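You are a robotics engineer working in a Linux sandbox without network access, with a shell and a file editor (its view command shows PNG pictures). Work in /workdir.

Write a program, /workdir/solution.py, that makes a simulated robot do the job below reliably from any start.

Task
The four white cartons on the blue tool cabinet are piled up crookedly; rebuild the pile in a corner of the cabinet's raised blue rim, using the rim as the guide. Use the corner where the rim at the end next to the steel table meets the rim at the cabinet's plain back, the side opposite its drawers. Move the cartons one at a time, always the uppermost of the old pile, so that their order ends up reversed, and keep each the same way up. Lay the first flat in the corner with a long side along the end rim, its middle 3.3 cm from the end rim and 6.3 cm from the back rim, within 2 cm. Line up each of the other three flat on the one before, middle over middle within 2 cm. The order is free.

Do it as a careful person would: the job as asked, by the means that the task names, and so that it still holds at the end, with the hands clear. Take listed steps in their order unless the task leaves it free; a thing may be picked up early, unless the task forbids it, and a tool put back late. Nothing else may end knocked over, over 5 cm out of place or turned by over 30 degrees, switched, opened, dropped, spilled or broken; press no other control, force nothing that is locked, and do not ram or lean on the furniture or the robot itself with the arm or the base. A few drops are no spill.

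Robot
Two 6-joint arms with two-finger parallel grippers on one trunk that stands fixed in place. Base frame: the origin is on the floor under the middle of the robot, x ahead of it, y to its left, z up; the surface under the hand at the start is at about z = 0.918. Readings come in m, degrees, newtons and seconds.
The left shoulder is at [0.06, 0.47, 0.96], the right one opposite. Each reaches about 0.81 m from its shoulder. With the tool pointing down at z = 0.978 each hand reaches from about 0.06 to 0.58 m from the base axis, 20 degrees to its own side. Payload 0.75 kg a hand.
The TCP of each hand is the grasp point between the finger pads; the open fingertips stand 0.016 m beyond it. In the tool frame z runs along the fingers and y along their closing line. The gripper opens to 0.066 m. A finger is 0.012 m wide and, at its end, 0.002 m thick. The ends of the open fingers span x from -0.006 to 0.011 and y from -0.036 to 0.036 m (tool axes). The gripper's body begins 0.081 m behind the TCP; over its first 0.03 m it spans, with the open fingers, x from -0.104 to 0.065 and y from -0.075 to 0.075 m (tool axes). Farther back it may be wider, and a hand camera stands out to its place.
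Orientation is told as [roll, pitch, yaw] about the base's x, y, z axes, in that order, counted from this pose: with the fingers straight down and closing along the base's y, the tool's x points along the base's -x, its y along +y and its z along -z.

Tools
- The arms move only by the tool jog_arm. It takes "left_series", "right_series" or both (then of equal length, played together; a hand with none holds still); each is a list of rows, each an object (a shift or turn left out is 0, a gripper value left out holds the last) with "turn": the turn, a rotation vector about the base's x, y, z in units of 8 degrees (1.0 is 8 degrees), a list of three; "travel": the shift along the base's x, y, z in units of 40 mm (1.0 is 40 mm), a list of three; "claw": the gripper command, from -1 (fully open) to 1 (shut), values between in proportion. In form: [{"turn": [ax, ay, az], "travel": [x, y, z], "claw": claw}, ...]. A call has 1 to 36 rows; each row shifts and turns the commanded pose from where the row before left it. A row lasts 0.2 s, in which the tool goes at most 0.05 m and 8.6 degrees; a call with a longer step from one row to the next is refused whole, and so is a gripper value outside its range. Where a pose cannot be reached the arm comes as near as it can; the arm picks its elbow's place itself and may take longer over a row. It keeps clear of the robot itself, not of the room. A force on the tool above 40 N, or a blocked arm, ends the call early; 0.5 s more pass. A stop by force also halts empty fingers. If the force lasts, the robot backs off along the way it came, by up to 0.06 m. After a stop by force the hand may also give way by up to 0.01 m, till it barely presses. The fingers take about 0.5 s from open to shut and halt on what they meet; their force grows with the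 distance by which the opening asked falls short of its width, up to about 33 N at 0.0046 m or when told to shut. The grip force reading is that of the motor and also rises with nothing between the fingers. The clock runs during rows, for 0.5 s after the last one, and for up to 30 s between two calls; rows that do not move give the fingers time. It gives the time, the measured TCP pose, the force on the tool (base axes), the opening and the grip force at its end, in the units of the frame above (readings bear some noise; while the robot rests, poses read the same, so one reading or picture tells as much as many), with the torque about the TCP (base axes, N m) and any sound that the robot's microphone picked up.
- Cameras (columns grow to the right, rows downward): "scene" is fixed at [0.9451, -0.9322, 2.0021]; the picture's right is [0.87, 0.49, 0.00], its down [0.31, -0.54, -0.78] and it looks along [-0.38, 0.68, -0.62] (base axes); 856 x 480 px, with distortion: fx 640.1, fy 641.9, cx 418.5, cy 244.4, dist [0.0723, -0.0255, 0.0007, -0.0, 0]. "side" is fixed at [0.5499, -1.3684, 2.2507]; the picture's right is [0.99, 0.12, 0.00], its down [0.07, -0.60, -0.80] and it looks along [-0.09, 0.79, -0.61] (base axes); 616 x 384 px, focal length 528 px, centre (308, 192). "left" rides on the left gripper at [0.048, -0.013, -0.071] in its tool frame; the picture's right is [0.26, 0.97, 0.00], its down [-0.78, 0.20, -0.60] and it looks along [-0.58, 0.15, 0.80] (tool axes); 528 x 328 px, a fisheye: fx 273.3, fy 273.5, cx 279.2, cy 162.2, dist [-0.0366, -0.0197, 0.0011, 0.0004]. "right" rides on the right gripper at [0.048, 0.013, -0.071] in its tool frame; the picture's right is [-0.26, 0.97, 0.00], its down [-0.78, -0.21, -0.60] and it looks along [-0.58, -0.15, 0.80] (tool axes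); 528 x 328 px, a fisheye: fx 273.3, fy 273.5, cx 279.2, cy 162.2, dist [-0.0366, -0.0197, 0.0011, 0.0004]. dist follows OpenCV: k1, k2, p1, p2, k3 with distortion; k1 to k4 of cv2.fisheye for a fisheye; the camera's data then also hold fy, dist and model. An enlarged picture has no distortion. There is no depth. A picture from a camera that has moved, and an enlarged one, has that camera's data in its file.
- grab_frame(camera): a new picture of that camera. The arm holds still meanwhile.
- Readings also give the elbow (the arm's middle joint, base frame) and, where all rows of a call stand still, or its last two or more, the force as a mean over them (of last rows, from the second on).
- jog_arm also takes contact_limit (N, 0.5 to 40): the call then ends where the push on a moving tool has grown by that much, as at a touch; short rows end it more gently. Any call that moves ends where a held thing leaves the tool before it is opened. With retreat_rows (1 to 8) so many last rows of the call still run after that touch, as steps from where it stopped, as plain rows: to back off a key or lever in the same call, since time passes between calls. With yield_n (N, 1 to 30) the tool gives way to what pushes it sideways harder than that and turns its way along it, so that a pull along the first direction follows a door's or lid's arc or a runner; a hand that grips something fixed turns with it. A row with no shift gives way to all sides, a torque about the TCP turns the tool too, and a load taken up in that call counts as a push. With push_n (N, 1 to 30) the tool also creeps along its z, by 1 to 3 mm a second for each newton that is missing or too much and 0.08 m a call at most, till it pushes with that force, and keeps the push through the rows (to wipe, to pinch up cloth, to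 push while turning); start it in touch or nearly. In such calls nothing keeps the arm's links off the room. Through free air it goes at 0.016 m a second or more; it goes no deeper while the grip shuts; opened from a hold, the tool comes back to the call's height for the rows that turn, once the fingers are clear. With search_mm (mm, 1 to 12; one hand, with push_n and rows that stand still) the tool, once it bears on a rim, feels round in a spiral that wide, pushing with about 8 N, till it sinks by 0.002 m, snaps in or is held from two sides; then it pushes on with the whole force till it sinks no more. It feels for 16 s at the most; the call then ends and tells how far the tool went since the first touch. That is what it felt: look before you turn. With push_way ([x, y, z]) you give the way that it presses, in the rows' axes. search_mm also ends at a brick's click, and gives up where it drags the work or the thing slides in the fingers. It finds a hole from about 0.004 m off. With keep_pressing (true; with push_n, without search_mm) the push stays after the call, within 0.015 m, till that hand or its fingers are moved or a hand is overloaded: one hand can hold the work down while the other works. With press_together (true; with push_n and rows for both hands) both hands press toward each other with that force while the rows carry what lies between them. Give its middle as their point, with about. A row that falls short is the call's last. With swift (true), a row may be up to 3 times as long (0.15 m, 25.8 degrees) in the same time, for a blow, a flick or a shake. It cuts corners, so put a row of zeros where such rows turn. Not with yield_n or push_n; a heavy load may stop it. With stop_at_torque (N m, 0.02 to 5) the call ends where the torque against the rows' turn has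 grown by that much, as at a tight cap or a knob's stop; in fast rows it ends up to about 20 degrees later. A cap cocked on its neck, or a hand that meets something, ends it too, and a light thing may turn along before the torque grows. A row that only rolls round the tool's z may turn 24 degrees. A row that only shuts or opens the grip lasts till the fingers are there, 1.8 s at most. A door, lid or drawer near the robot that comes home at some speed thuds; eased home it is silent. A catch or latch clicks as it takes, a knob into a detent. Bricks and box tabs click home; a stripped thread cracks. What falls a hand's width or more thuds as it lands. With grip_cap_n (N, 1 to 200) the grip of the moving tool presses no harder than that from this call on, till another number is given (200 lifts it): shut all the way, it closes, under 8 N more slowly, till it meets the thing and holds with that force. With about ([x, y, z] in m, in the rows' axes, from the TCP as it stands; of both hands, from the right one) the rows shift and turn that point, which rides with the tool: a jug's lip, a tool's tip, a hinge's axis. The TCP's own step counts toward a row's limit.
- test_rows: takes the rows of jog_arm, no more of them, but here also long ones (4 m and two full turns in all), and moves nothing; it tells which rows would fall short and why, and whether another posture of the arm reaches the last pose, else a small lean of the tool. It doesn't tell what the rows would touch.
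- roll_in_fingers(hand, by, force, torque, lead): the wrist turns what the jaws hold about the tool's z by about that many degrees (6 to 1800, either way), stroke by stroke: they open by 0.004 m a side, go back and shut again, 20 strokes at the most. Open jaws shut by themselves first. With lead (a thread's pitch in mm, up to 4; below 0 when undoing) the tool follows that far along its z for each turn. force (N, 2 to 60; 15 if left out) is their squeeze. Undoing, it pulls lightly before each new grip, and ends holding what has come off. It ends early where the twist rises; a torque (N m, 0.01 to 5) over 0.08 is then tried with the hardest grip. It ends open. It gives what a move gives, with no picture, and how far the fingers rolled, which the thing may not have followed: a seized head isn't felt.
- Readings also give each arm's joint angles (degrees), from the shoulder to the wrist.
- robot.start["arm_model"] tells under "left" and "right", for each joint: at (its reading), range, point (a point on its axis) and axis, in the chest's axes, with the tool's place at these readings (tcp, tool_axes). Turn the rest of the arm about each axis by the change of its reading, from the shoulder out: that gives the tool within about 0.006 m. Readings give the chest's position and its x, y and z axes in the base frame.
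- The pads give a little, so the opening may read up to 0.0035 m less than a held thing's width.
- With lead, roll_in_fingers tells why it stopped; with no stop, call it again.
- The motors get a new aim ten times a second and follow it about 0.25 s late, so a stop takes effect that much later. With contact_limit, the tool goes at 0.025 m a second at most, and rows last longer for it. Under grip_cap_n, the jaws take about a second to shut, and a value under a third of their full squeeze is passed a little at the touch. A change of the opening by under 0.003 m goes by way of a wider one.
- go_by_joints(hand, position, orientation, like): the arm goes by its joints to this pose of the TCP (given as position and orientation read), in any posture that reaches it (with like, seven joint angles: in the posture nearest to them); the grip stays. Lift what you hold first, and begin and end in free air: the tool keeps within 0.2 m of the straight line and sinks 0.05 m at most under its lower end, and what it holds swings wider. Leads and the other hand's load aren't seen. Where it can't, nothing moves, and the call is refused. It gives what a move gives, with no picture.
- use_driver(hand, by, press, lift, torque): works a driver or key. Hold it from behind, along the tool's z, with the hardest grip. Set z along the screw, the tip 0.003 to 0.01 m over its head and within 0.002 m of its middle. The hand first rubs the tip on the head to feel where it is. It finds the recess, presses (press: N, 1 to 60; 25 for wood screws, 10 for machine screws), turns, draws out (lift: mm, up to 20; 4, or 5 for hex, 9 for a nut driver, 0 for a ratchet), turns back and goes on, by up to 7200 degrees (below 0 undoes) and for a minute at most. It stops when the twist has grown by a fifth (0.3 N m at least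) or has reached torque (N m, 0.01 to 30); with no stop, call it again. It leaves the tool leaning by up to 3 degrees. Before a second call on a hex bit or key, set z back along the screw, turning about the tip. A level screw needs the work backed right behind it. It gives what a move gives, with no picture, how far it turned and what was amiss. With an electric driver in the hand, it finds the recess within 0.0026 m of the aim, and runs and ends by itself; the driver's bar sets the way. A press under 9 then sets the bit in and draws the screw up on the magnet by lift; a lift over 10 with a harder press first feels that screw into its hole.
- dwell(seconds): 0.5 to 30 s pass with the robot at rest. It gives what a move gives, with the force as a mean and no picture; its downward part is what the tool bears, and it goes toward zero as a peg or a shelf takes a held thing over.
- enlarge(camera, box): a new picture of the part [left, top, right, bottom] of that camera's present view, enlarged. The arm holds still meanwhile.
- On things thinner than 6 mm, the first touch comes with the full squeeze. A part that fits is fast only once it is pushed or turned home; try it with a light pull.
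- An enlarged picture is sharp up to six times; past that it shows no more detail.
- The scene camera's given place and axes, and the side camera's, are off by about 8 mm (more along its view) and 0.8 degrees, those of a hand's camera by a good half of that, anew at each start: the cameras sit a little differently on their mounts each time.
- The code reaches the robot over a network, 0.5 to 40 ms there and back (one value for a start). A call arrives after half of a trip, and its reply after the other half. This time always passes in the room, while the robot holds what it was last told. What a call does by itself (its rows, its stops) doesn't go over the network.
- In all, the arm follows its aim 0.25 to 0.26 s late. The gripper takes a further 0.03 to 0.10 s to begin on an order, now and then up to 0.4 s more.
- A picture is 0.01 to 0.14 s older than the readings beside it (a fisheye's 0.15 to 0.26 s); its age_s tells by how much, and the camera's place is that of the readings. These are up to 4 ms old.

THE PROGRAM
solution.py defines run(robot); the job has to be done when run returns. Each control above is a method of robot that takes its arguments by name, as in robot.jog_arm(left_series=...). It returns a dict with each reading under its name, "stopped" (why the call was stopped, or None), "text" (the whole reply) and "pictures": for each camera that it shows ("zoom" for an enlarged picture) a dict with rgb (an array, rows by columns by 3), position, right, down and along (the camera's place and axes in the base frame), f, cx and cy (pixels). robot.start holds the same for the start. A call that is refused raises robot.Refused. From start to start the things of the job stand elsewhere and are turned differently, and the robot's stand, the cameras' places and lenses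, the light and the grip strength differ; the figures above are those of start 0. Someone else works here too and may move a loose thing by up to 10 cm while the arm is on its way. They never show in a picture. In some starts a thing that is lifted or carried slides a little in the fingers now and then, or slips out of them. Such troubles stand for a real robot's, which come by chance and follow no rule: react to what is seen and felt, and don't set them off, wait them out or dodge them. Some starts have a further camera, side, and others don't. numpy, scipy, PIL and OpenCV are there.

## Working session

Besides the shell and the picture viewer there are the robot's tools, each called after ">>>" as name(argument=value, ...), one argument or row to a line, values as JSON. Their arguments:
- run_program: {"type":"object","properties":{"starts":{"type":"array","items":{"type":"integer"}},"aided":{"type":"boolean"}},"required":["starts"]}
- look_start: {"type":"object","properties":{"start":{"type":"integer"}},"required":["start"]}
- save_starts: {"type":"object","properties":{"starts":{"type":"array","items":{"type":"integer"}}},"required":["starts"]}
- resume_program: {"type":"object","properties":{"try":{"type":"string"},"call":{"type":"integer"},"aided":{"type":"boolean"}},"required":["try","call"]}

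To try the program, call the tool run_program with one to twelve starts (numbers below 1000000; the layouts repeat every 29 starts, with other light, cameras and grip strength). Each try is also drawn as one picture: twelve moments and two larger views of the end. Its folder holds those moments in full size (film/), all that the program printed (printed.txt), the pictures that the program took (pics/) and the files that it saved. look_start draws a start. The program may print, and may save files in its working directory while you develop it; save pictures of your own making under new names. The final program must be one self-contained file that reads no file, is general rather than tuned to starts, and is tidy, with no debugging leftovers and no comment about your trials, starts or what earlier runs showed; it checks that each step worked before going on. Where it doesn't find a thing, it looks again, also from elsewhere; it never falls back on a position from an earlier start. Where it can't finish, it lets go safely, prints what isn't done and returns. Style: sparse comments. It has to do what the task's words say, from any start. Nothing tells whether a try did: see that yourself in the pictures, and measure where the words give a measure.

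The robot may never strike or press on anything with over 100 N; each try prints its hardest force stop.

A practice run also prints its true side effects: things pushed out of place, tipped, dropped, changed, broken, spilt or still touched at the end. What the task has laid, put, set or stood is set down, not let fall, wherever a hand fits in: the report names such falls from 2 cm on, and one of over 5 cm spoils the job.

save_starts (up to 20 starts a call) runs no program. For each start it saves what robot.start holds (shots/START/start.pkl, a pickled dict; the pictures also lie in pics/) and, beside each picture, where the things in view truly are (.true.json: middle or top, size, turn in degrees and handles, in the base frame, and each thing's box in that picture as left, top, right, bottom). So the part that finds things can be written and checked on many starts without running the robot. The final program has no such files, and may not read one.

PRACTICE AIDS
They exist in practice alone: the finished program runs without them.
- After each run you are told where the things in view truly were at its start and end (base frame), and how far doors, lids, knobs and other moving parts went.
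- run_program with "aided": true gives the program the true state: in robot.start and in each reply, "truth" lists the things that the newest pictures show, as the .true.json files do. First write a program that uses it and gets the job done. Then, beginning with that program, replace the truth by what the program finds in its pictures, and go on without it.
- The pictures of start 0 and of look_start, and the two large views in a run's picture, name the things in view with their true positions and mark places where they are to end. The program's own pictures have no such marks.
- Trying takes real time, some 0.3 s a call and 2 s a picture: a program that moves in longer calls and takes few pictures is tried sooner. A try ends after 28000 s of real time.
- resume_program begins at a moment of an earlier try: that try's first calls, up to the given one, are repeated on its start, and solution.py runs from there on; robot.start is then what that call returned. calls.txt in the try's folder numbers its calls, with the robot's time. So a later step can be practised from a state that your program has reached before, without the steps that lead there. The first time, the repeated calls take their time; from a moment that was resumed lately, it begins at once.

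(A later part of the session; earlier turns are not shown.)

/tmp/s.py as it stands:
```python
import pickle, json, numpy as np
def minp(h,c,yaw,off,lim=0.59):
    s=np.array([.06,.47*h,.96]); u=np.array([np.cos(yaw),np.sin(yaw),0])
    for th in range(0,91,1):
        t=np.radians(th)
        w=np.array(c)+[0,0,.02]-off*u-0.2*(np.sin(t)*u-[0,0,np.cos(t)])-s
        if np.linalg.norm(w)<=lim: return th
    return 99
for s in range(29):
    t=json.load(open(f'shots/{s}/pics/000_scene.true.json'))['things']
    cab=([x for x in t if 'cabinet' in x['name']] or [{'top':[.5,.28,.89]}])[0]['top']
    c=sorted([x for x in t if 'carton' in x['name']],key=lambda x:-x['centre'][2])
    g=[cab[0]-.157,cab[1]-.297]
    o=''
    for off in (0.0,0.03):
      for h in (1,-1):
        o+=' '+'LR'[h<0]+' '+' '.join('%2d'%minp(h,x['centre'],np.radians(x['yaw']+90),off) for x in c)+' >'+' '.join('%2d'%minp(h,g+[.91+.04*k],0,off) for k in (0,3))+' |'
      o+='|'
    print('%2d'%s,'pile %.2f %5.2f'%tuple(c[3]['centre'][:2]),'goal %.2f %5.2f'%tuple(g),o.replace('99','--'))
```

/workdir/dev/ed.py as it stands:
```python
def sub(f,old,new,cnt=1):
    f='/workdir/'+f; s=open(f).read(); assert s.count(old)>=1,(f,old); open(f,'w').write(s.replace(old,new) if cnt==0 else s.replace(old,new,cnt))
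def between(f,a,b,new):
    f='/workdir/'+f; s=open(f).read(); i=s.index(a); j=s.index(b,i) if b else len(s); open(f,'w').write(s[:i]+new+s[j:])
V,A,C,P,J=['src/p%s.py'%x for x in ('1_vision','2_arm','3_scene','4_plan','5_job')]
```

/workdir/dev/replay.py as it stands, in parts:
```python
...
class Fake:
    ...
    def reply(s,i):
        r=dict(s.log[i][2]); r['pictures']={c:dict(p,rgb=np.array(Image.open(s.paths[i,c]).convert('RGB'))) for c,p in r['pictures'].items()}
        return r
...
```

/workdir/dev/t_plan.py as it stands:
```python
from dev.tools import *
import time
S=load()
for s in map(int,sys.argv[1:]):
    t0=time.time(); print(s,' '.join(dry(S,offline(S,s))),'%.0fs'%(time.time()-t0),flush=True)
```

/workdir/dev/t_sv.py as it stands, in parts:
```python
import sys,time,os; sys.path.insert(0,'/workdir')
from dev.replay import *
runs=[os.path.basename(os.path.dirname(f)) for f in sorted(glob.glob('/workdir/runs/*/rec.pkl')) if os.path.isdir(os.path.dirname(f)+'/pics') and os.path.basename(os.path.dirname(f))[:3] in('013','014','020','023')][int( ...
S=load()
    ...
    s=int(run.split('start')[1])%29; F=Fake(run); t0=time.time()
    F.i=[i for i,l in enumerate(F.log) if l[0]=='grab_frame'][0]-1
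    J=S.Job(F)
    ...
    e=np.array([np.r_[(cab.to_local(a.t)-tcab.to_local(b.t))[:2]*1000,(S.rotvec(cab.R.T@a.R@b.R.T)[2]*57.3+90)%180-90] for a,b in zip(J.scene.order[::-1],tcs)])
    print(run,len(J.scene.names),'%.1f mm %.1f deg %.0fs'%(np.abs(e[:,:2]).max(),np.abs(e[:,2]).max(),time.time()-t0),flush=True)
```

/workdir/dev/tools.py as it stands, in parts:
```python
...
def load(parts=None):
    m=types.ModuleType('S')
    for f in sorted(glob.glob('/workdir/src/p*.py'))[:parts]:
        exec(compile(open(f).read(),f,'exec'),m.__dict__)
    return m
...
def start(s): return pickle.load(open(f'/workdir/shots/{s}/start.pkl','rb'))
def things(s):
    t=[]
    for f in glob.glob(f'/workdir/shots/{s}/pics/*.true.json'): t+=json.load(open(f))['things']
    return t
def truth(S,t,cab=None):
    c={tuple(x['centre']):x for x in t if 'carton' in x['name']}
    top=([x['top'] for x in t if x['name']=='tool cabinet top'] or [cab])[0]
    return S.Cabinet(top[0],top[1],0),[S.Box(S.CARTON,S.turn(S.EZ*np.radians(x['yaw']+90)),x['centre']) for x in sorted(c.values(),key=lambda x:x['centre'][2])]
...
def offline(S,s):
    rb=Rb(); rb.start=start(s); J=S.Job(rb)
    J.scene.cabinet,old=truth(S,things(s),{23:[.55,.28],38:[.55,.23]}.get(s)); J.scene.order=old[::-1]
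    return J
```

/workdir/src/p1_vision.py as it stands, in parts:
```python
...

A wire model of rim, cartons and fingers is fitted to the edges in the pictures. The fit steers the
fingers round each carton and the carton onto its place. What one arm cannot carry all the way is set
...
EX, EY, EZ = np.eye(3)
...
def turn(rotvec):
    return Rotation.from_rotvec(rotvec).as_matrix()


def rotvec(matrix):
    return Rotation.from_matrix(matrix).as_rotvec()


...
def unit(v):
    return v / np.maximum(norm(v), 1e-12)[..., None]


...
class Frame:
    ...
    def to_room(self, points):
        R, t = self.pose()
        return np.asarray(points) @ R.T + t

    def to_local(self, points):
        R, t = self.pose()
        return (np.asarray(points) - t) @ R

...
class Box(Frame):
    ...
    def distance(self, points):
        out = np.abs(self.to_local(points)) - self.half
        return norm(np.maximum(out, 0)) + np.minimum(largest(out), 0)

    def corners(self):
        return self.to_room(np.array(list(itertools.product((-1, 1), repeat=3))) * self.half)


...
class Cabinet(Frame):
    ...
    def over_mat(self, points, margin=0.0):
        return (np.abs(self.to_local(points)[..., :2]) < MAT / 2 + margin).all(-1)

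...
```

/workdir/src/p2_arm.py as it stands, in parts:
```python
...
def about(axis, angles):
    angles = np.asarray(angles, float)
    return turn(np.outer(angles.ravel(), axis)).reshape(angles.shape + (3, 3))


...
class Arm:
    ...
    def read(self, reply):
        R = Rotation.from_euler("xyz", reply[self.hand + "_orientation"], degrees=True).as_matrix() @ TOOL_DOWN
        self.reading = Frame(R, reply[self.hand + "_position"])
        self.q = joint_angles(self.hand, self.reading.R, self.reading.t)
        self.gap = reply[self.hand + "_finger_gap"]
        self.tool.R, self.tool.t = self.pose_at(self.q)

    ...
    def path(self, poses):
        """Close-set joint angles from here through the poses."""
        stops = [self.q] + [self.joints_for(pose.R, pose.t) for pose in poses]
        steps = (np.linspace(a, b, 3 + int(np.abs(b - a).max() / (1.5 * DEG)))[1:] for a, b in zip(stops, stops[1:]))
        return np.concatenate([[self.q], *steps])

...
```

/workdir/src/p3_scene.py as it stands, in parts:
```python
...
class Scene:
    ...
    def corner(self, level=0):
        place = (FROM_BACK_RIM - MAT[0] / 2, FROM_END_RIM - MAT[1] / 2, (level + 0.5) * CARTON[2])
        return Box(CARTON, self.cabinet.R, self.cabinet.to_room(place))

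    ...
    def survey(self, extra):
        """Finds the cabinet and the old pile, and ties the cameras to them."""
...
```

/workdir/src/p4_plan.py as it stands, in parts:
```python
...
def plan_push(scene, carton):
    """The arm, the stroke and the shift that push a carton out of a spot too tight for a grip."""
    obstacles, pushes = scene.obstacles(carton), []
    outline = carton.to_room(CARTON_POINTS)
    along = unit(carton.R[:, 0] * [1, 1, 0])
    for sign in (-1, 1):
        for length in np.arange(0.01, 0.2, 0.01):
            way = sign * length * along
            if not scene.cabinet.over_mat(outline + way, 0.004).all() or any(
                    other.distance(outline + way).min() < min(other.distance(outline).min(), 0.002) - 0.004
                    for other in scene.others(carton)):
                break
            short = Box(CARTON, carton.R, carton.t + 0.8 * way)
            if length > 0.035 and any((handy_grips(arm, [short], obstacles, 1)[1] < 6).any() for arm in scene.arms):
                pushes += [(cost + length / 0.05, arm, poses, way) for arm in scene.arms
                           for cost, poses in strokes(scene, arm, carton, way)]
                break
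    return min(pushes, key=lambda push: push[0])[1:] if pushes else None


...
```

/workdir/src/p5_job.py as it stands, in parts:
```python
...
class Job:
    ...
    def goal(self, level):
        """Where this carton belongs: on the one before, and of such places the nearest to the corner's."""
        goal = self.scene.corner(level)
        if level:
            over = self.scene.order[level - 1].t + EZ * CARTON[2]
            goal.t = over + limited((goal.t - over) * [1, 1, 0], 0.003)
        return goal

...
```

```bash
cd /workdir; for s in $(ls shots | sort -n); do ls shots/$s/pics | grep -q side || echo -n "$s "; done; echo "(no side)"; for r in runs/0*; do [ -f $r/calls.txt ] && ! grep -q side $r/calls.txt && echo -n "$(basename $r) "; done; echo; cat > dev/t_sv1.py <<'EOF'
import sys,time,os; sys.path.insert(0,'/workdir')
from dev.replay import *
runs=[os.path.basename(os.path.dirname(f)) for f in sorted(glob.glob('/workdir/runs/*/rec.pkl')) if os.path.isdir(os.path.dirname(f)+'/pics') and os.path.basename(os.path.dirname(f))[:3] in('013','020','023')][int(sys.argv[1])::2]
S=load()
class One:
    def __init__(s,F): s.F=F; s.start=dict(F.start,pictures={k:v for k,v in F.start['pictures'].items() if k!='side'})
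    def first(s,n): return s.F.reply([i for i,l in enumerate(s.F.log) if l[0]==n and l[1]['camera']=='scene'][0])
    def grab_frame(s,**k): return s.first('grab_frame')
    def enlarge(s,**k): return s.first('enlarge')
for run in runs:
    s=int(run.split('start')[1])%29; F=Fake(run); t0=time.time()
    J=S.Job(One(F))
    for a in J.arms: a.read(F.log[2][2])
    tcab,tcs=truth(S,things(s),{23:[.55,.28]}.get(s))
    if not J.scene.survey([]): print(run,'FAIL'); continue
    cab=J.scene.cabinet
    e=np.array([np.r_[(cab.to_local(a.t)-tcab.to_local(b.t))[:2]*1000,(S.rotvec(cab.R.T@a.R@b.R.T)[2]*57.3+90)%180-90] for a,b in zip(J.scene.order[::-1],tcs)])
    print(run,len(J.scene.names),'%.1f mm %.1f deg %.0fs'%(np.abs(e[:,:2]).max(),np.abs(e[:,2]).max(),time.time()-t0),flush=True)
EOF
(./py dev/t_sv1.py 0 > /tmp/a.txt 2>&1 & ./py dev/t_sv1.py 1 > /tmp/b.txt 2>&1; wait); paste /tmp/a.txt /tmp/b.txt
```

```text
21 24 29 (no side)
003_start0 004_start26 005_start13 006_start15 007_start15 008_start10 008_start2 008_start26 008_start5 009_start10 009_start2 009_start26 010_start1 010_start26 010_start3 010_start4 010_start6 010_start7 010_start8 010_start9 011_start2 011_start21 011_start24 011_start26 011_start4 011_start5 011_start6 011_start7 012_start30 012_start31 012_start34 012_start38 012_start40 012_start42 012_start45 012_start49 012_start50 012_start53 013_start55 013_start66 013_start68 013_start70 013_start72 013_start73 013_start75 013_start76 013_start77 013_start80 013_start81 013_start83 014_start61 014_start66 014_start72 014_start73 014_start78 014_start83 014_start85 014_start86 015_start116 015_start117 015_start118 015_start120 015_start121 015_start122 015_start123 015_start125 015_start127 015_start129 015_start137 015_start140 016_start118 017_start118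 018_start118 019_start118 020_start118 020_start125 020_start147 020_start176 021_start2 021_start31 021_start7 021_start9 022_start1 022_start11 022_start2 022_start5 022_start6 023_start206 023_start211 023_start213 023_start219 023_start221 023_start222 023_start223 023_start226 023_start228 023_start229 023_start230 023_start231 
013_start55 1 3.5 mm 0.9 deg 4s	013_start66 1 1.9 mm 0.9 deg 3s
013_start68 1 2.2 mm 1.6 deg 4s	013_start70 1 2.5 mm 3.8 deg 4s
013_start72 1 3.2 mm 0.9 deg 5s	013_start73 1 2.1 mm 0.8 deg 4s
013_start75 1 1.9 mm 1.1 deg 4s	013_start76 1 4.7 mm 2.1 deg 5s
013_start77 1 1.1 mm 0.8 deg 4s	013_start80 1 2.0 mm 1.1 deg 4s
013_start81 1 2.3 mm 1.4 deg 5s	013_start83 1 2.7 mm 0.9 deg 4s
020_start118 1 2.7 mm 0.8 deg 5s	020_start125 1 4.0 mm 1.1 deg 5s
020_start147 1 1.1 mm 0.7 deg 4s	020_start176 1 2.0 mm 0.9 deg 4s
023_start206 1 2.9 mm 1.0 deg 4s	023_start211 1 2.1 mm 1.0 deg 4s
023_start213 1 5.3 mm 1.8 deg 4s	023_start219 1 2.2 mm 0.6 deg 4s
023_start221 1 2.9 mm 1.1 deg 4s	023_start222 1 1.7 mm 0.6 deg 3s
023_start223 1 1.6 mm 0.7 deg 3s	023_start226 1 1.9 mm 0.8 deg 3s
023_start228 1 2.4 mm 1.0 deg 3s	023_start229 1 2.0 mm 1.3 deg 3s
023_start230 1 4.0 mm 1.0 deg 3s	023_start231 1 1.9 mm 1.2 deg 3s
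```

```bash
cd /workdir; grep "^\[144" runs/023_start219/dbg.txt | grep -v confirm | cut -c1-120; cat dev/t_tumble.py; cat > dev/_a.py <<'EOF'
import sys,time; sys.path.insert(0,'/workdir')
from dev.tools import *
S=load(); rng=np.random.default_rng(int(sys.argv[1]))
for s in range(int(sys.argv[1]),29,2):
  for rep in range(2):
    J=offline(S,s); sc=J.scene; lv=3 if rep else 2
    for l in range(lv): g=J.goal(l); sc.order[l].R,sc.order[l].t=g.R,g.t; J.laid.add(sc.order[l])
    for _ in range(200):
        way=S.unit((sc.corner().t-sc.order[3].t)*[1,1,0]); way=S.turn(S.EZ*rng.normal()*0.5)@way*rng.uniform(0.06,0.1); R=S.turn(S.EZ*rng.normal()*0.2)
        new=[S.Box(S.CARTON,R@c.R,c.t+way) for c in sc.order[lv:]]
        if all(sc.cabinet.over_mat(c.corners(),-0.002).all() and sc.order[0].distance(c.to_room(S.CARTON_POINTS)*[1,1,0]+[0,0,.91]).min()>0.01 for c in new): break
    for c,n in zip(sc.order[lv:],new): c.R,c.t=n.R,n.t
    t0=time.time(); out=dry(S,J)
    print(s,lv,fmt(sc.cabinet.to_local(new[-1].t)[:2]*1000,'%.0f'),len(out),' '.join(o if o[0] not in 'LR' or o=='ROOM' else o[0]+o[o.index(')')+1:] for o in out),'%.0fs'%(time.time()-t0),flush=True)
EOF
(./py dev/_a.py 0 > /tmp/a.txt 2>&1 & ./py dev/_a.py 1 > /tmp/b.txt 2>&1; wait); cat /tmp/a.txt /tmp/b.txt | grep "ROOM\|PUSH\|Halt\|Trouble"; cat /tmp/a.txt /tmp/b.txt | wc -l
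```

```text
[144 161.9]    label 0.79 0.81 U 
[144 161.9] search 13.5s 99/249 91/60 78/90 87/121 0/0 | 92/254 88/48 93/49 94/65 0/0 | 99/137 90/98 80/150 87/206 0/0 |
[144 161.9]   cab 0.550 0.228 0.890 0.1
[144 161.9]    0.392 -0.071 0.910 0.5 U  
[144 161.9]    0.393 -0.070 0.950 0.1 U  
[144 161.9]    0.392 -0.070 0.990 179.9 U  
[144 161.9]    0.545 -0.023 0.910 9.7 U  
[144 161.9] PLAN FAIL 2.3s None
[144 161.9] PLAN 0.2s #2 right grip 40/0/0/21 from 0.392 -0.070 0.990 180 U to 0.450 0.093 0.910 -135 U RELAY
"""Offline planning for a carton dropped anywhere in any flat lie."""
from dev.tools import *
import time
S=load(); rng=np.random.default_rng(int(sys.argv[1]))
for n in range(int(sys.argv[2])):
    s=int(rng.integers(29)); J=offline(S,s); sc=J.scene; k=int(rng.choice([0,0,1,2,3]))
    for i in range(k): g=sc.corner(i); sc.order[i].R,sc.order[i].t=g.R,g.t; J.laid.add(sc.order[i])
    c=sc.order[k]; a,b=c.t.copy(),sc.corner().t
    while True:
        L=[S.UPRIGHT,S.turn(S.EX*np.pi),S.ON_SIDE,S.ON_SIDE.T,S.ON_END][rng.integers(5)]
        c.R=S.turn(S.EZ*rng.normal()*.6)@L; c.t=a+(b-a)*rng.uniform(-.1,.9)+rng.normal(size=3)*.05; c.t[2]=S.MAT_Z+S.half_height(L)
        P=c.to_room(S.CARTON_POINTS)
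        if sc.cabinet.over_mat(P).all() and min(o.distance(P).min() for o in sc.others(c))>0.002: break
    gap=min(o.distance(P).min() for o in sc.others(c))
    head='%2d k%d %s (%.2f %.2f) yaw %4.0f gap %3.0f'%(s,k,lie(S,c.R),*c.t[:2],np.degrees(np.arctan2(c.R[1,0],c.R[0,0])),gap*1000)
    J.finished0=J.finished; J.finished=lambda: 4 if c in J.laid else J.finished0()
    t0=time.time(); print(head,' '.join(dry(S,J,6)),'%.0fs'%(time.time()-t0),flush=True)
2 2 -77 -224 9 L; ROOM L>U ROOM L>U L>U L; L; L; 9s
2 3 -115 -216 8 ROOM L>U ROOM L>U L>U L; L; L; 8s
6 2 -137 -218 9 R; ROOM R>U ROOM L>U L>U L; R; L; 10s
6 3 -103 -200 3 PUSHL(95,30) L>U R; 6s
8 3 -141 -202 2 PUSHL(74,31) R; 4s
16 2 -22 -281 9 R; ROOM R>U ROOM L>U R>E L; R; R; 6s
20 3 -90 -225 2 PUSHL(119,-18) R; 7s
5 2 -76 -224 3 L; PUSHL(90,3) R; 9s
5 3 -82 -220 3 PUSHL(99,-12) L>U R; 6s
9 2 -53 -218 6 L; ROOM R>U L>U R; L; 6s
9 3 -80 -207 2 PUSHL(130,2) L; 5s
19 3 -121 -220 2 PUSHL(80,-0) R; 5s
27 3 -51 -228 6 ROOM R>U PUSHL(49,-10) R>U R; R; 8s
58
```

```bash
cd /workdir/dev; cat > _e.py <<'EOF'
from ed import *
sub(P,'''    along = unit(carton.R[:, 0] * [1, 1, 0])
    for sign in (-1, 1):
        for length in np.arange(0.01, 0.2, 0.01):
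            way = sign * length * along
''','''    level_axis = carton.R[:, np.abs(carton.R[2]).argmin()]
    for along in about(EZ, np.arange(4) * np.pi / 2) @ unit(level_axis * [1, 1, 0]):
        for length in np.arange(0.01, 0.2, 0.01):
            way = length * along
''')
EOF
python3 _e.py; cd ..; (./py dev/_a.py 0 > /tmp/a.txt 2>&1 & ./py dev/_a.py 1 > /tmp/b.txt 2>&1; wait); cat /tmp/a.txt /tmp/b.txt | grep "ROOM\|PUSH\|Halt\|Trouble\|Error"; cat /tmp/a.txt /tmp/b.txt | wc -l
```

```text
2 2 -77 -224 9 L; ROOM L>U ROOM L>U L>U L; L; L; 10s
2 3 -115 -216 8 ROOM L>U ROOM L>U L>U L; L; L; 10s
6 2 -137 -218 9 R; ROOM R>U ROOM L>U L>U L; R; L; 13s
6 3 -103 -200 3 PUSHL(95,30) L>U R; 7s
8 3 -141 -202 2 PUSHL(74,31) R; 5s
16 2 -22 -281 9 R; ROOM R>U ROOM L>U R>E L; R; R; 10s
20 3 -90 -225 2 PUSHL(119,-18) R; 9s
5 2 -76 -224 3 L; PUSHL(90,3) R; 10s
5 3 -82 -220 3 PUSHL(99,-12) L>U R; 7s
9 2 -53 -218 6 L; ROOM R>U L>U R; L; 8s
9 3 -80 -207 2 PUSHL(130,2) L; 7s
19 3 -121 -220 2 PUSHL(80,-0) R; 7s
27 3 -51 -228 6 ROOM R>U PUSHL(49,-10) R>U R; R; 10s
58
```

```bash
cd /workdir; cp src_v5/p4_plan.py src/p4_plan.py; cat build; ./build 2; python3 -c "
for s in (306,316,317,294,299,302,304,308,309,310,312,318): print(s,s%29,end='; ')"; ./py dev/t_plan.py 2 16 26 27 | cut -c1-200
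```

```text
#!/bin/bash
cd /workdir
cat src/p*.py > solution.py
if [ -n "$1" ]; then echo "VERBOSE=$1" >> solution.py; cat dev/debug_tail.py >> solution.py; fi
python3 -m py_compile solution.py && wc -l solution.py
1875 solution.py
306 16; 316 26; 317 27; 294 4; 299 9; 302 12; 304 14; 308 18; 309 19; 310 20; 312 22; 318 28; 2 L45/10/-5/15(68,36); L50/10/-5/21(65,36); L55/10/-5/21(91,35); L20/0/0/21(50,49)>U R50/10/0/21(44,68); 5s
16 L50/10/0/15(45,40); R55/10/0/21(35,85); L50/10/-5/21(69,40); L40/0/0/21(45,81)>U R45/0/0/21(43,70); 4s
26 L60/40/-5/15(32,62)>U R20/0/0/15(49,96); R55/10/0/21(37,112); L55/20/0/21(39,51)>U R20/0/0/21(49,87); R50/20/5/21(33,105); 3s
27 R60/20/5/15(35,106); R45/10/0/21(40,92); L45/0/0/21(42,81)>U R40/0/0/21(42,84); R50/10/0/21(40,86); 4s
```

>>> run_program(
  starts=[306,316,317,294,299,302,304,308,309,310,312,318],
  aided=false,
)

```text
start 306: the program ran to its end; ended at 228 s after 182 calls; force stops 0; side effects: none; picture: runs/024_start306/film.png
truly, at the start (base frame, m): white carton middle [0.545, 0.046, 1.03], turned -95.0 degrees; tool cabinet top top [0.55, 0.23, 0.89], turned 90.0 degrees; white carton middle [0.535, 0.051, 0.99], turned -74.0 degrees; white carton middle [0.546, 0.046, 0.95], turned -108.0 degrees; white carton middle [0.54, 0.046, 0.91], turned -90.0 degrees; spray cleaner trigger middle [0.39, -0.457, 1.143], turned to -0.0 degrees (shut 0.0, open 20.0); spray cleaner middle [0.39, -0.42, 1.053], turned 90.0 degrees
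truly, at the end (base frame, m): white carton middle [0.39, -0.072, 0.91], turned -90.0 degrees; tool cabinet top top [0.55, 0.23, 0.89], turned 90.0 degrees; white carton middle [0.393, -0.068, 0.95], turned -91.0 degrees; white carton middle [0.39, -0.07, 0.99], turned -91.0 degrees; white carton middle [0.394, -0.068, 1.03], turned -90.0 degrees; spray cleaner trigger middle [0.39, -0.457, 1.143], turned to -0.0 degrees (shut 0.0, open 20.0); spray cleaner middle [0.39, -0.42, 1.053], turned 90.0 degrees; drain jug middle [0.54, -0.41, 0.99], turned 90.0 degrees
truly, parts that move: spray cleaner trigger turns from 0 (shut) to 20 (open) degrees: -0 at the start, -0 to -0 on the way, -0 at the end; top tool cabinet drawer slides from 0 (shut) to 375 (open) mm: 0 at the start, 0 to 0 on the way, 0 at the end; second tool cabinet drawer slides from 0 (shut) to 375 (open) mm: 0 at the start, 0 to 0 on the way, 0 at the end; third tool cabinet drawer slides from 0 (shut) to 375 (open) mm: 0 at the start, 0 to 0 on the way, 0 at the end; fourth tool cabinet drawer slides from 0 (shut) to 375 (open) mm: 0 at the start, 0 to 0 on the way, 0 at the end
Done: the four cartons are piled in the corner.

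start 316: the program ran to its end; ended at 426 s after 271 calls; force stops 0; side effects: none; picture: runs/024_start316/film.png
truly, at the start (base frame, m): white carton middle [0.613, -0.01, 1.03], turned -95.0 degrees; tool cabinet top top [0.5, 0.13, 0.89], turned 90.0 degrees; white carton middle [0.603, -0.005, 0.99], turned -74.0 degrees; white carton middle [0.614, -0.01, 0.95], turned -108.0 degrees; white carton middle [0.608, -0.01, 0.91], turned -90.0 degrees; spray cleaner middle [0.34, -0.52, 1.053], turned 90.0 degrees
truly, at the end (base frame, m): white carton middle [0.339, -0.171, 0.91], turned 90.0 degrees; tool cabinet top top [0.5, 0.13, 0.89], turned 90.0 degrees; white carton middle [0.343, -0.172, 0.95], turned -90.0 degrees; white carton middle [0.345, -0.171, 0.99], turned 90.0 degrees; white carton middle [0.342, -0.168, 1.03], turned -90.0 degrees; spray cleaner trigger middle [0.34, -0.557, 1.143], turned to -0.0 degrees (shut 0.0, open 20.0); spray cleaner middle [0.34, -0.52, 1.053], turned 90.0 degrees; drain jug middle [0.49, -0.51, 0.99], turned 90.0 degrees
truly, parts that move: spray cleaner trigger turns from 0 (shut) to 20 (open) degrees: -0 at the start, -0 to -0 on the way, -0 at the end; top tool cabinet drawer slides from 0 (shut) to 375 (open) mm: 0 at the start, 0 to 0 on the way, 0 at the end; second tool cabinet drawer slides from 0 (shut) to 375 (open) mm: 0 at the start, 0 to 0 on the way, 0 at the end; third tool cabinet drawer slides from 0 (shut) to 375 (open) mm: 0 at the start, 0 to 0 on the way, 0 at the end; fourth tool cabinet drawer slides from 0 (shut) to 375 (open) mm: 0 at the start, 0 to 0 on the way, 0 at the end
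Looking again, since the left arm was stopped in row 11 (left hand): the held thing left the tool; the commanded pose is now the measured one.
Looking again, since the right arm was stopped in row 12 (right hand): the held thing left the tool; the commanded pose is now the measured one.
Done: the four cartons are piled in the corner.

start 317: the program ran to its end; ended at 284 s after 222 calls; force stops 0; side effects: none; picture: runs/024_start317/film.png
truly, at the start (base frame, m): white carton middle [0.545, 0.0, 1.03], turned -95.0 degrees; tool cabinet top top [0.55, 0.18, 0.89], turned 90.0 degrees; white carton middle [0.535, 0.005, 0.99], turned -74.0 degrees; white carton middle [0.546, 0.0, 0.95], turned -108.0 degrees; white carton middle [0.54, 0.0, 0.91], turned -90.0 degrees; spray cleaner middle [0.39, -0.47, 1.053], turned 90.0 degrees; spray cleaner trigger middle [0.39, -0.507, 1.143], turned to -0.0 degrees (shut 0.0, open 20.0)
truly, at the end (base frame, m): white carton middle [0.39, -0.119, 0.91], turned -90.0 degrees; tool cabinet top top [0.55, 0.18, 0.89], turned 90.0 degrees; white carton middle [0.394, -0.116, 0.95], turned -89.0 degrees; white carton middle [0.393, -0.116, 0.99], turned 91.0 degrees; white carton middle [0.393, -0.117, 1.03], turned -90.0 degrees; spray cleaner trigger middle [0.39, -0.507, 1.143], turned to -0.0 degrees (shut 0.0, open 20.0); spray cleaner middle [0.39, -0.47, 1.053], turned 90.0 degrees
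truly, parts that move: spray cleaner trigger turns from 0 (shut) to 20 (open) degrees: -0 at the start, -0 to -0 on the way, -0 at the end; top tool cabinet drawer slides from 0 (shut) to 375 (open) mm: 0 at the start, 0 to 0 on the way, 0 at the end; second tool cabinet drawer slides from 0 (shut) to 375 (open) mm: 0 at the start, 0 to 0 on the way, 0 at the end; third tool cabinet drawer slides from 0 (shut) to 375 (open) mm: 0 at the start, 0 to 0 on the way, 0 at the end; fourth tool cabinet drawer slides from 0 (shut) to 375 (open) mm: 0 at the start, 0 to 0 on the way, 0 at the end
Done: the four cartons are piled in the corner.

start 294: the program ran to its end; ended at 487 s after 346 calls; force stops 0; side effects: none; picture: runs/024_start294/film.png
truly, at the start (base frame, m): white carton middle [0.595, 0.182, 1.03], turned -95.0 degrees; tool cabinet top top [0.6, 0.13, 0.89], turned 90.0 degrees; white carton middle [0.585, 0.187, 0.99], turned -74.0 degrees; white carton middle [0.596, 0.182, 0.95], turned -108.0 degrees; white carton middle [0.59, 0.182, 0.91], turned -90.0 degrees; spray cleaner trigger middle [0.44, -0.557, 1.143], turned to -0.0 degrees (shut 0.0, open 20.0); spray cleaner middle [0.44, -0.52, 1.053], turned 90.0 degrees; drain jug middle [0.59, -0.51, 0.99], turned 90.0 degrees; ink pad middle [0.435, -0.75, 0.926], turned 90.0 degrees; sponge middle [0.595, -0.675, 0.934]
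truly, at the end (base frame, m): white carton middle [0.441, -0.171, 0.91], turned 91.0 degrees; tool cabinet top top [0.6, 0.13, 0.89], turned 90.0 degrees; white carton middle [0.44, -0.168, 0.95], turned 92.0 degrees; white carton middle [0.442, -0.169, 0.99], turned 92.0 degrees; white carton middle [0.44, -0.168, 1.03], turned 92.0 degrees; spray cleaner trigger middle [0.44, -0.557, 1.143], turned to -0.0 degrees (shut 0.0, open 20.0); spray cleaner middle [0.44, -0.52, 1.053], turned 90.0 degrees
truly, parts that move: spray cleaner trigger turns from 0 (shut) to 20 (open) degrees: -0 at the start, -0 to -0 on the way, -0 at the end; top tool cabinet drawer slides from 0 (shut) to 375 (open) mm: 0 at the start, 0 to 0 on the way, 0 at the end; second tool cabinet drawer slides from 0 (shut) to 375 (open) mm: 0 at the start, 0 to 0 on the way, 0 at the end; third tool cabinet drawer slides from 0 (shut) to 375 (open) mm: 0 at the start, 0 to 0 on the way, 0 at the end; fourth tool cabinet drawer slides from 0 (shut) to 375 (open) mm: 0 at the start, 0 to 0 on the way, 0 at the end
Looking again, since the left arm was stopped in row 13 (left hand): the held thing left the tool; the commanded pose is now the measured one.
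Done: the four cartons are piled in the corner.

start 299: the program ran to its end; ended at 266 s after 220 calls; force stops 0; side effects: none; picture: runs/024_start299/film.png
truly, at the start (base frame, m): white carton middle [0.545, 0.059, 1.03], turned -95.0 degrees; tool cabinet top top [0.55, 0.23, 0.89], turned 90.0 degrees; white carton middle [0.535, 0.064, 0.99], turned -74.0 degrees; white carton middle [0.546, 0.059, 0.95], turned -108.0 degrees; white carton middle [0.54, 0.059, 0.91], turned -90.0 degrees; spray cleaner trigger middle [0.39, -0.457, 1.143], turned to -0.0 degrees (shut 0.0, open 20.0); spray cleaner middle [0.39, -0.42, 1.053], turned 90.0 degrees; drain jug middle [0.54, -0.41, 0.99], turned 90.0 degrees; ink pad middle [0.385, -0.65, 0.926], turned 90.0 degrees; sponge middle [0.545, -0.575, 0.934]; rubber stamp middle [0.39, -0.78, 0.957], turned 90.0 degrees; batch record pad middle [0.535, -0.73, 0.921], turned 90.0 degrees
truly, at the end (base frame, m): white carton middle [0.392, -0.071, 0.91], turned -90.0 degrees; tool cabinet top top [0.55, 0.23, 0.89], turned 90.0 degrees; white carton middle [0.392, -0.068, 0.95], turned -90.0 degrees; white carton middle [0.394, -0.067, 0.99], turned -91.0 degrees; white carton middle [0.391, -0.068, 1.03], turned 91.0 degrees; spray cleaner trigger middle [0.39, -0.457, 1.143], turned to -0.0 degrees (shut 0.0, open 20.0); spray cleaner middle [0.39, -0.42, 1.053], turned 90.0 degrees; drain jug middle [0.54, -0.41, 0.99], turned 90.0 degrees
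truly, parts that move: spray cleaner trigger turns from 0 (shut) to 20 (open) degrees: -0 at the start, -0 to -0 on the way, -0 at the end; top tool cabinet drawer slides from 0 (shut) to 375 (open) mm: 0 at the start, 0 to 0 on the way, 0 at the end; second tool cabinet drawer slides from 0 (shut) to 375 (open) mm: 0 at the start, 0 to 0 on the way, 0 at the end; third tool cabinet drawer slides from 0 (shut) to 375 (open) mm: 0 at the start, 0 to 0 on the way, 0 at the end; fourth tool cabinet drawer slides from 0 (shut) to 375 (open) mm: 0 at the start, 0 to 0 on the way, 0 at the end
Done: the four cartons are piled in the corner.

start 302: the program ran to its end; ended at 211 s after 180 calls; force stops 0; side effects: none; picture: runs/024_start302/film.png
truly, at the start (base frame, m): white carton middle [0.606, 0.19, 1.03], turned -95.0 degrees; tool cabinet top top [0.5, 0.33, 0.89], turned 90.0 degrees; white carton middle [0.596, 0.195, 0.99], turned -74.0 degrees; white carton middle [0.607, 0.19, 0.95], turned -108.0 degrees; white carton middle [0.601, 0.19, 0.91], turned -90.0 degrees; spray cleaner trigger middle [0.34, -0.357, 1.143], turned to -0.0 degrees (shut 0.0, open 20.0); spray cleaner middle [0.34, -0.32, 1.053], turned 90.0 degrees; ink pad middle [0.335, -0.55, 0.926], turned 90.0 degrees; drain jug middle [0.49, -0.31, 0.99], turned 90.0 degrees; sponge middle [0.495, -0.475, 0.934]; rubber stamp middle [0.34, -0.68, 0.957], turned 90.0 degrees; batch record pad middle [0.485, -0.63, 0.921], turned 90.0 degrees; stop gate middle [0.572, -0.706, 0.981], turned to 0.0 degrees (shut 0.0, open 90.0); inspection lamp switch middle [0.45, -0.812, 0.951], turned to 0.0 degrees (shut 0.0, open 90.0)
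truly, at the end (base frame, m): white carton middle [0.341, 0.03, 0.91], turned -89.0 degrees; tool cabinet top top [0.5, 0.33, 0.89], turned 90.0 degrees; white carton middle [0.34, 0.036, 0.95], turned -91.0 degrees; white carton middle [0.342, 0.03, 0.99], turned -89.0 degrees; white carton middle [0.341, 0.033, 1.03], turned -89.0 degrees; spray cleaner trigger middle [0.34, -0.357, 1.143], turned to -0.0 degrees (shut 0.0, open 20.0); spray cleaner middle [0.34, -0.32, 1.053], turned 90.0 degrees; ink pad middle [0.335, -0.55, 0.926], turned 90.0 degrees; drain jug middle [0.49, -0.31, 0.99], turned 90.0 degrees; rubber stamp middle [0.34, -0.68, 0.957], turned 90.0 degrees; sponge middle [0.495, -0.475, 0.934]
truly, parts that move: spray cleaner trigger turns from 0 (shut) to 20 (open) degrees: -0 at the start, -0 to -0 on the way, -0 at the end; stop gate turns from 0 (shut) to 90 (open) degrees: 0 at the start, 0 to 0 on the way, 0 at the end; inspection lamp switch turns from 0 (shut) to 90 (open) degrees: 0 at the start, 0 to 0 on the way, 0 at the end; top tool cabinet drawer slides from 0 (shut) to 375 (open) mm: 0 at the start, 0 to 0 on the way, 0 at the end; second tool cabinet drawer slides from 0 (shut) to 375 (open) mm: 0 at the start, 0 to 0 on the way, 0 at the end; third tool cabinet drawer slides from 0 (shut) to 375 (open) mm: 0 at the start, 0 to 0 on the way, 0 at the end; fourth tool cabinet drawer slides from 0 (shut) to 375 (open) mm: 0 at the start, 0 to 0 on the way, 0 at the end
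Done: the four cartons are piled in the corner.

start 304: the program ran to its end; ended at 207 s after 174 calls; force stops 0; side effects: none; picture: runs/024_start304/film.png
truly, at the start (base frame, m): white carton middle [0.495, 0.325, 1.03], turned -95.0 degrees; tool cabinet top top [0.5, 0.28, 0.89], turned 90.0 degrees; white carton middle [0.485, 0.33, 0.99], turned -74.0 degrees; white carton middle [0.496, 0.325, 0.95], turned -108.0 degrees; white carton middle [0.49, 0.325, 0.91], turned -90.0 degrees; spray cleaner trigger middle [0.34, -0.407, 1.143], turned to -0.0 degrees (shut 0.0, open 20.0); spray cleaner middle [0.34, -0.37, 1.053], turned 90.0 degrees; drain jug middle [0.49, -0.36, 0.99], turned 90.0 degrees; ink pad middle [0.335, -0.6, 0.926], turned 90.0 degrees; sponge middle [0.495, -0.525, 0.934]; rubber stamp middle [0.34, -0.73, 0.957], turned 90.0 degrees; batch record pad middle [0.485, -0.68, 0.921], turned 90.0 degrees; stop gate middle [0.572, -0.756, 0.981], turned to 0.0 degrees (shut 0.0, open 90.0)
truly, at the end (base frame, m): white carton middle [0.341, -0.021, 0.91], turned -89.0 degrees; tool cabinet top top [0.5, 0.28, 0.89], turned 90.0 degrees; white carton middle [0.341, -0.014, 0.95], turned -90.0 degrees; white carton middle [0.343, -0.018, 0.99], turned -90.0 degrees; white carton middle [0.343, -0.017, 1.03], turned -90.0 degrees; spray cleaner trigger middle [0.34, -0.407, 1.143], turned to -0.0 degrees (shut 0.0, open 20.0); spray cleaner middle [0.34, -0.37, 1.053], turned 90.0 degrees; ink pad middle [0.335, -0.6, 0.926], turned 90.0 degrees; drain jug middle [0.49, -0.36, 0.99], turned 90.0 degrees
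truly, parts that move: spray cleaner trigger turns from 0 (shut) to 20 (open) degrees: -0 at the start, -0 to -0 on the way, -0 at the end; stop gate turns from 0 (shut) to 90 (open) degrees: 0 at the start, 0 to 0 on the way, 0 at the end; top tool cabinet drawer slides from 0 (shut) to 375 (open) mm: 0 at the start, 0 to 0 on the way, 0 at the end; second tool cabinet drawer slides from 0 (shut) to 375 (open) mm: 0 at the start, 0 to 0 on the way, 0 at the end; third tool cabinet drawer slides from 0 (shut) to 375 (open) mm: 0 at the start, 0 to 0 on the way, 0 at the end; fourth tool cabinet drawer slides from 0 (shut) to 375 (open) mm: 0 at the start, 0 to 0 on the way, 0 at the end
Done: the four cartons are piled in the corner.

start 308: the program ran to its end; ended at 273 s after 218 calls; force stops 0; side effects: none; picture: runs/024_start308/film.png
truly, at the start (base frame, m): white carton middle [0.528, -0.01, 1.03], turned -95.0 degrees; tool cabinet top top [0.5, 0.13, 0.89], turned 90.0 degrees; white carton middle [0.518, -0.005, 0.99], turned -74.0 degrees; white carton middle [0.529, -0.01, 0.95], turned -108.0 degrees; white carton middle [0.523, -0.01, 0.91], turned -90.0 degrees; spray cleaner middle [0.34, -0.52, 1.053], turned 90.0 degrees; spray cleaner trigger middle [0.34, -0.557, 1.143], turned to -0.0 degrees (shut 0.0, open 20.0)
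truly, at the end (base frame, m): white carton middle [0.34, -0.171, 0.91], turned -90.0 degrees; tool cabinet top top [0.5, 0.13, 0.89], turned 90.0 degrees; white carton middle [0.343, -0.171, 0.95], turned -89.0 degrees; white carton middle [0.343, -0.17, 0.99], turned 91.0 degrees; white carton middle [0.342, -0.171, 1.03], turned -89.0 degrees; spray cleaner trigger middle [0.34, -0.557, 1.143], turned to -0.0 degrees (shut 0.0, open 20.0); spray cleaner middle [0.34, -0.52, 1.053], turned 90.0 degrees; drain jug middle [0.49, -0.51, 0.99], turned 90.0 degrees
truly, parts that move: spray cleaner trigger turns from 0 (shut) to 20 (open) degrees: -0 at the start, -0 to -0 on the way, -0 at the end; top tool cabinet drawer slides from 0 (shut) to 375 (open) mm: 0 at the start, 0 to 0 on the way, 0 at the end
Done: the four cartons are piled in the corner.

start 309: the program ran to its end; ended at 269 s after 195 calls; force stops 0; side effects: none; picture: runs/024_start309/film.png
truly, at the start (base frame, m): white carton middle [0.411, 0.04, 1.03], turned -95.0 degrees; tool cabinet top top [0.5, 0.18, 0.89], turned 90.0 degrees; white carton middle [0.401, 0.045, 0.99], turned -74.0 degrees; white carton middle [0.412, 0.04, 0.95], turned -108.0 degrees; white carton middle [0.406, 0.04, 0.91], turned -90.0 degrees; spray cleaner trigger middle [0.34, -0.507, 1.143], turned to -0.0 degrees (shut 0.0, open 20.0); spray cleaner middle [0.34, -0.47, 1.053], turned 90.0 degrees; drain jug middle [0.49, -0.46, 0.99], turned 90.0 degrees; ink pad middle [0.335, -0.7, 0.926], turned 90.0 degrees; sponge middle [0.495, -0.625, 0.934]; rubber stamp middle [0.34, -0.83, 0.957], turned 90.0 degrees; batch record pad middle [0.485, -0.78, 0.921], turned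 90.0 degrees
truly, at the end (base frame, m): white carton middle [0.34, -0.118, 0.91], turned -89.0 degrees; tool cabinet top top [0.5, 0.18, 0.89], turned 90.0 degrees; white carton middle [0.343, -0.117, 0.95], turned -89.0 degrees; white carton middle [0.344, -0.119, 0.99], turned -89.0 degrees; white carton middle [0.343, -0.12, 1.03], turned -89.0 degrees; spray cleaner trigger middle [0.34, -0.507, 1.143], turned to -0.0 degrees (shut 0.0, open 20.0); spray cleaner middle [0.34, -0.47, 1.053], turned 90.0 degrees; drain jug middle [0.49, -0.46, 0.99], turned 90.0 degrees
truly, parts that move: spray cleaner trigger turns from 0 (shut) to 20 (open) degrees: -0 at the start, -0 to -0 on the way, -0 at the end; top tool cabinet drawer slides from 0 (shut) to 375 (open) mm: 0 at the start, 0 to 0 on the way, 0 at the end; second tool cabinet drawer slides from 0 (shut) to 375 (open) mm: 0 at the start, 0 to 0 on the way, 0 at the end; third tool cabinet drawer slides from 0 (shut) to 375 (open) mm: 0 at the start, 0 to 0 on the way, 0 at the end; fourth tool cabinet drawer slides from 0 (shut) to 375 (open) mm: 0 at the start, 0 to 0 on the way, 0 at the end
Looking again, since the right arm was stopped in row 8 (right hand): the held thing left the tool; the commanded pose is now the measured one.
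Done: the four cartons are piled in the corner.

start 310: the program ran to its end; ended at 225 s after 179 calls; force stops 0; side effects: none; picture: runs/024_start310/film.png
truly, at the start (base frame, m): white carton middle [0.495, -0.047, 1.03], turned -95.0 degrees; tool cabinet top top [0.5, 0.23, 0.89], turned 90.0 degrees; white carton middle [0.485, -0.042, 0.99], turned -74.0 degrees; white carton middle [0.496, -0.047, 0.95], turned -108.0 degrees; white carton middle [0.49, -0.047, 0.91], turned -90.0 degrees; spray cleaner trigger middle [0.34, -0.457, 1.143], turned to -0.0 degrees (shut 0.0, open 20.0); spray cleaner middle [0.34, -0.42, 1.053], turned 90.0 degrees; drain jug middle [0.49, -0.41, 0.99], turned 90.0 degrees
truly, at the end (base frame, m): white carton middle [0.341, -0.07, 0.91], turned -89.0 degrees; tool cabinet top top [0.5, 0.23, 0.89], turned 90.0 degrees; white carton middle [0.344, -0.067, 0.95], turned -89.0 degrees; white carton middle [0.342, -0.067, 0.99], turned -88.0 degrees; white carton middle [0.341, -0.067, 1.03], turned -89.0 degrees; spray cleaner trigger middle [0.34, -0.457, 1.143], turned to -0.0 degrees (shut 0.0, open 20.0); spray cleaner middle [0.34, -0.42, 1.053], turned 90.0 degrees; drain jug middle [0.49, -0.41, 0.99], turned 90.0 degrees; ink pad middle [0.335, -0.65, 0.926], turned 90.0 degrees
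truly, parts that move: spray cleaner trigger turns from 0 (shut) to 20 (open) degrees: -0 at the start, -0 to -0 on the way, -0 at the end; top tool cabinet drawer slides from 0 (shut) to 375 (open) mm: 0 at the start, 0 to 0 on the way, 0 at the end; second tool cabinet drawer slides from 0 (shut) to 375 (open) mm: 0 at the start, 0 to 0 on the way, 0 at the end; third tool cabinet drawer slides from 0 (shut) to 375 (open) mm: 0 at the start, 0 to 0 on the way, 0 at the end; main switch turns from 0 (shut) to 90 (open) degrees: 90 at the start, 90 to 90 on the way, 90 at the end
Done: the four cartons are piled in the corner.

start 312: the program ran to its end; ended at 359 s after 256 calls; force stops 2, the hardest at 40 N; side effects: none; picture: runs/024_start312/film.png
truly, at the start (base frame, m): white carton middle [0.495, 0.097, 1.03], turned -95.0 degrees; tool cabinet top top [0.5, 0.28, 0.89], turned 90.0 degrees; white carton middle [0.485, 0.102, 0.99], turned -74.0 degrees; white carton middle [0.496, 0.097, 0.95], turned -108.0 degrees; white carton middle [0.49, 0.097, 0.91], turned -90.0 degrees; spray cleaner trigger middle [0.34, -0.407, 1.143], turned to -0.0 degrees (shut 0.0, open 20.0); spray cleaner middle [0.34, -0.37, 1.053], turned 90.0 degrees; ink pad middle [0.335, -0.6, 0.926], turned 90.0 degrees; drain jug middle [0.49, -0.36, 0.99], turned 90.0 degrees; sponge middle [0.495, -0.525, 0.934]; rubber stamp middle [0.34, -0.73, 0.957], turned 90.0 degrees; batch record pad middle [0.485, -0.68, 0.921], turned 90.0 degrees; stop gate middle [0.572, -0.756, 0.981], turned to 0.0 degrees (shut 0.0, open 90.0)
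truly, at the end (base frame, m): white carton middle [0.341, -0.018, 0.91], turned -90.0 degrees; tool cabinet top top [0.5, 0.28, 0.89], turned 90.0 degrees; white carton middle [0.342, -0.014, 0.95], turned -91.0 degrees; white carton middle [0.345, -0.021, 0.99], turned -89.0 degrees; white carton middle [0.344, -0.019, 1.03], turned -89.0 degrees; spray cleaner trigger middle [0.34, -0.407, 1.143], turned to -0.0 degrees (shut 0.0, open 20.0); spray cleaner middle [0.34, -0.37, 1.053], turned 90.0 degrees; drain jug middle [0.49, -0.36, 0.99], turned 90.0 degrees; ink pad middle [0.335, -0.6, 0.926], turned 90.0 degrees
truly, parts that move: spray cleaner trigger turns from 0 (shut) to 20 (open) degrees: -0 at the start, -0 to -0 on the way, -0 at the end; stop gate turns from 0 (shut) to 90 (open) degrees: 0 at the start, 0 to 0 on the way, 0 at the end; top tool cabinet drawer slides from 0 (shut) to 375 (open) mm: 0 at the start, 0 to 0 on the way, 0 at the end; second tool cabinet drawer slides from 0 (shut) to 375 (open) mm: 0 at the start, 0 to 0 on the way, 0 at the end; third tool cabinet drawer slides from 0 (shut) to 375 (open) mm: 0 at the start, 0 to 0 on the way, 0 at the end; fourth tool cabinet drawer slides from 0 (shut) to 375 (open) mm: 0 at the start, 0 to 0 on the way, 0 at the end
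Looking again, since the left arm was stopped in row 7 (left hand): the force on the tool passed its limit at 40 N (the readings are from after the stop); the commanded pose is now the measured one.
Looking again, since the left arm was stopped in row 8 (left hand): the force on the tool passed its limit at 40 N (the readings are from after the stop); the commanded pose is now the measured one.
Looking again, since a carton is not where it was.
Looking again, since the left arm was stopped in row 13 (left hand): the held thing left the tool; the commanded pose is now the measured one.
Done: the four cartons are piled in the corner.

start 318: the program ran to its end; ended at 388 s after 294 calls; force stops 0; side effects: none; picture: runs/024_start318/film.png
truly, at the start (base frame, m): white carton middle [0.495, 0.079, 1.03], turned -95.0 degrees; white carton middle [0.485, 0.084, 0.99], turned -74.0 degrees; white carton middle [0.496, 0.079, 0.95], turned -108.0 degrees; white carton middle [0.49, 0.079, 0.91], turned -90.0 degrees; spray cleaner trigger middle [0.34, -0.507, 1.143], turned to -0.0 degrees (shut 0.0, open 20.0); spray cleaner middle [0.34, -0.47, 1.053], turned 90.0 degrees; drain jug middle [0.49, -0.46, 0.99], turned 90.0 degrees; ink pad middle [0.335, -0.7, 0.926], turned 90.0 degrees; sponge middle [0.495, -0.625, 0.934]; rubber stamp middle [0.34, -0.83, 0.957], turned 90.0 degrees; batch record pad middle [0.485, -0.78, 0.921], turned 90.0 degrees
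truly, at the end (base frame, m): white carton middle [0.34, -0.121, 0.91], turned -90.0 degrees; tool cabinet top top [0.5, 0.18, 0.89], turned 90.0 degrees; white carton middle [0.342, -0.116, 0.95], turned -89.0 degrees; white carton middle [0.342, -0.119, 0.99], turned 91.0 degrees; white carton middle [0.343, -0.12, 1.03], turned -89.0 degrees; spray cleaner trigger middle [0.34, -0.507, 1.143], turned to -0.0 degrees (shut 0.0, open 20.0); spray cleaner middle [0.34, -0.47, 1.053], turned 90.0 degrees; drain jug middle [0.49, -0.46, 0.99], turned 90.0 degrees
truly, parts that move: spray cleaner trigger turns from 0 (shut) to 20 (open) degrees: -0 at the start, -0 to -0 on the way, -0 at the end; top tool cabinet drawer slides from 0 (shut) to 375 (open) mm: 0 at the start, 0 to 0 on the way, 0 at the end; second tool cabinet drawer slides from 0 (shut) to 375 (open) mm: 0 at the start, 0 to 0 on the way, 0 at the end; third tool cabinet drawer slides from 0 (shut) to 375 (open) mm: 0 at the start, 0 to 0 on the way, 0 at the end; fourth tool cabinet drawer slides from 0 (shut) to 375 (open) mm: 0 at the start, 0 to 0 on the way, 0 at the end
Looking again, since a carton has moved.
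Done: the four cartons are piled in the corner.
```

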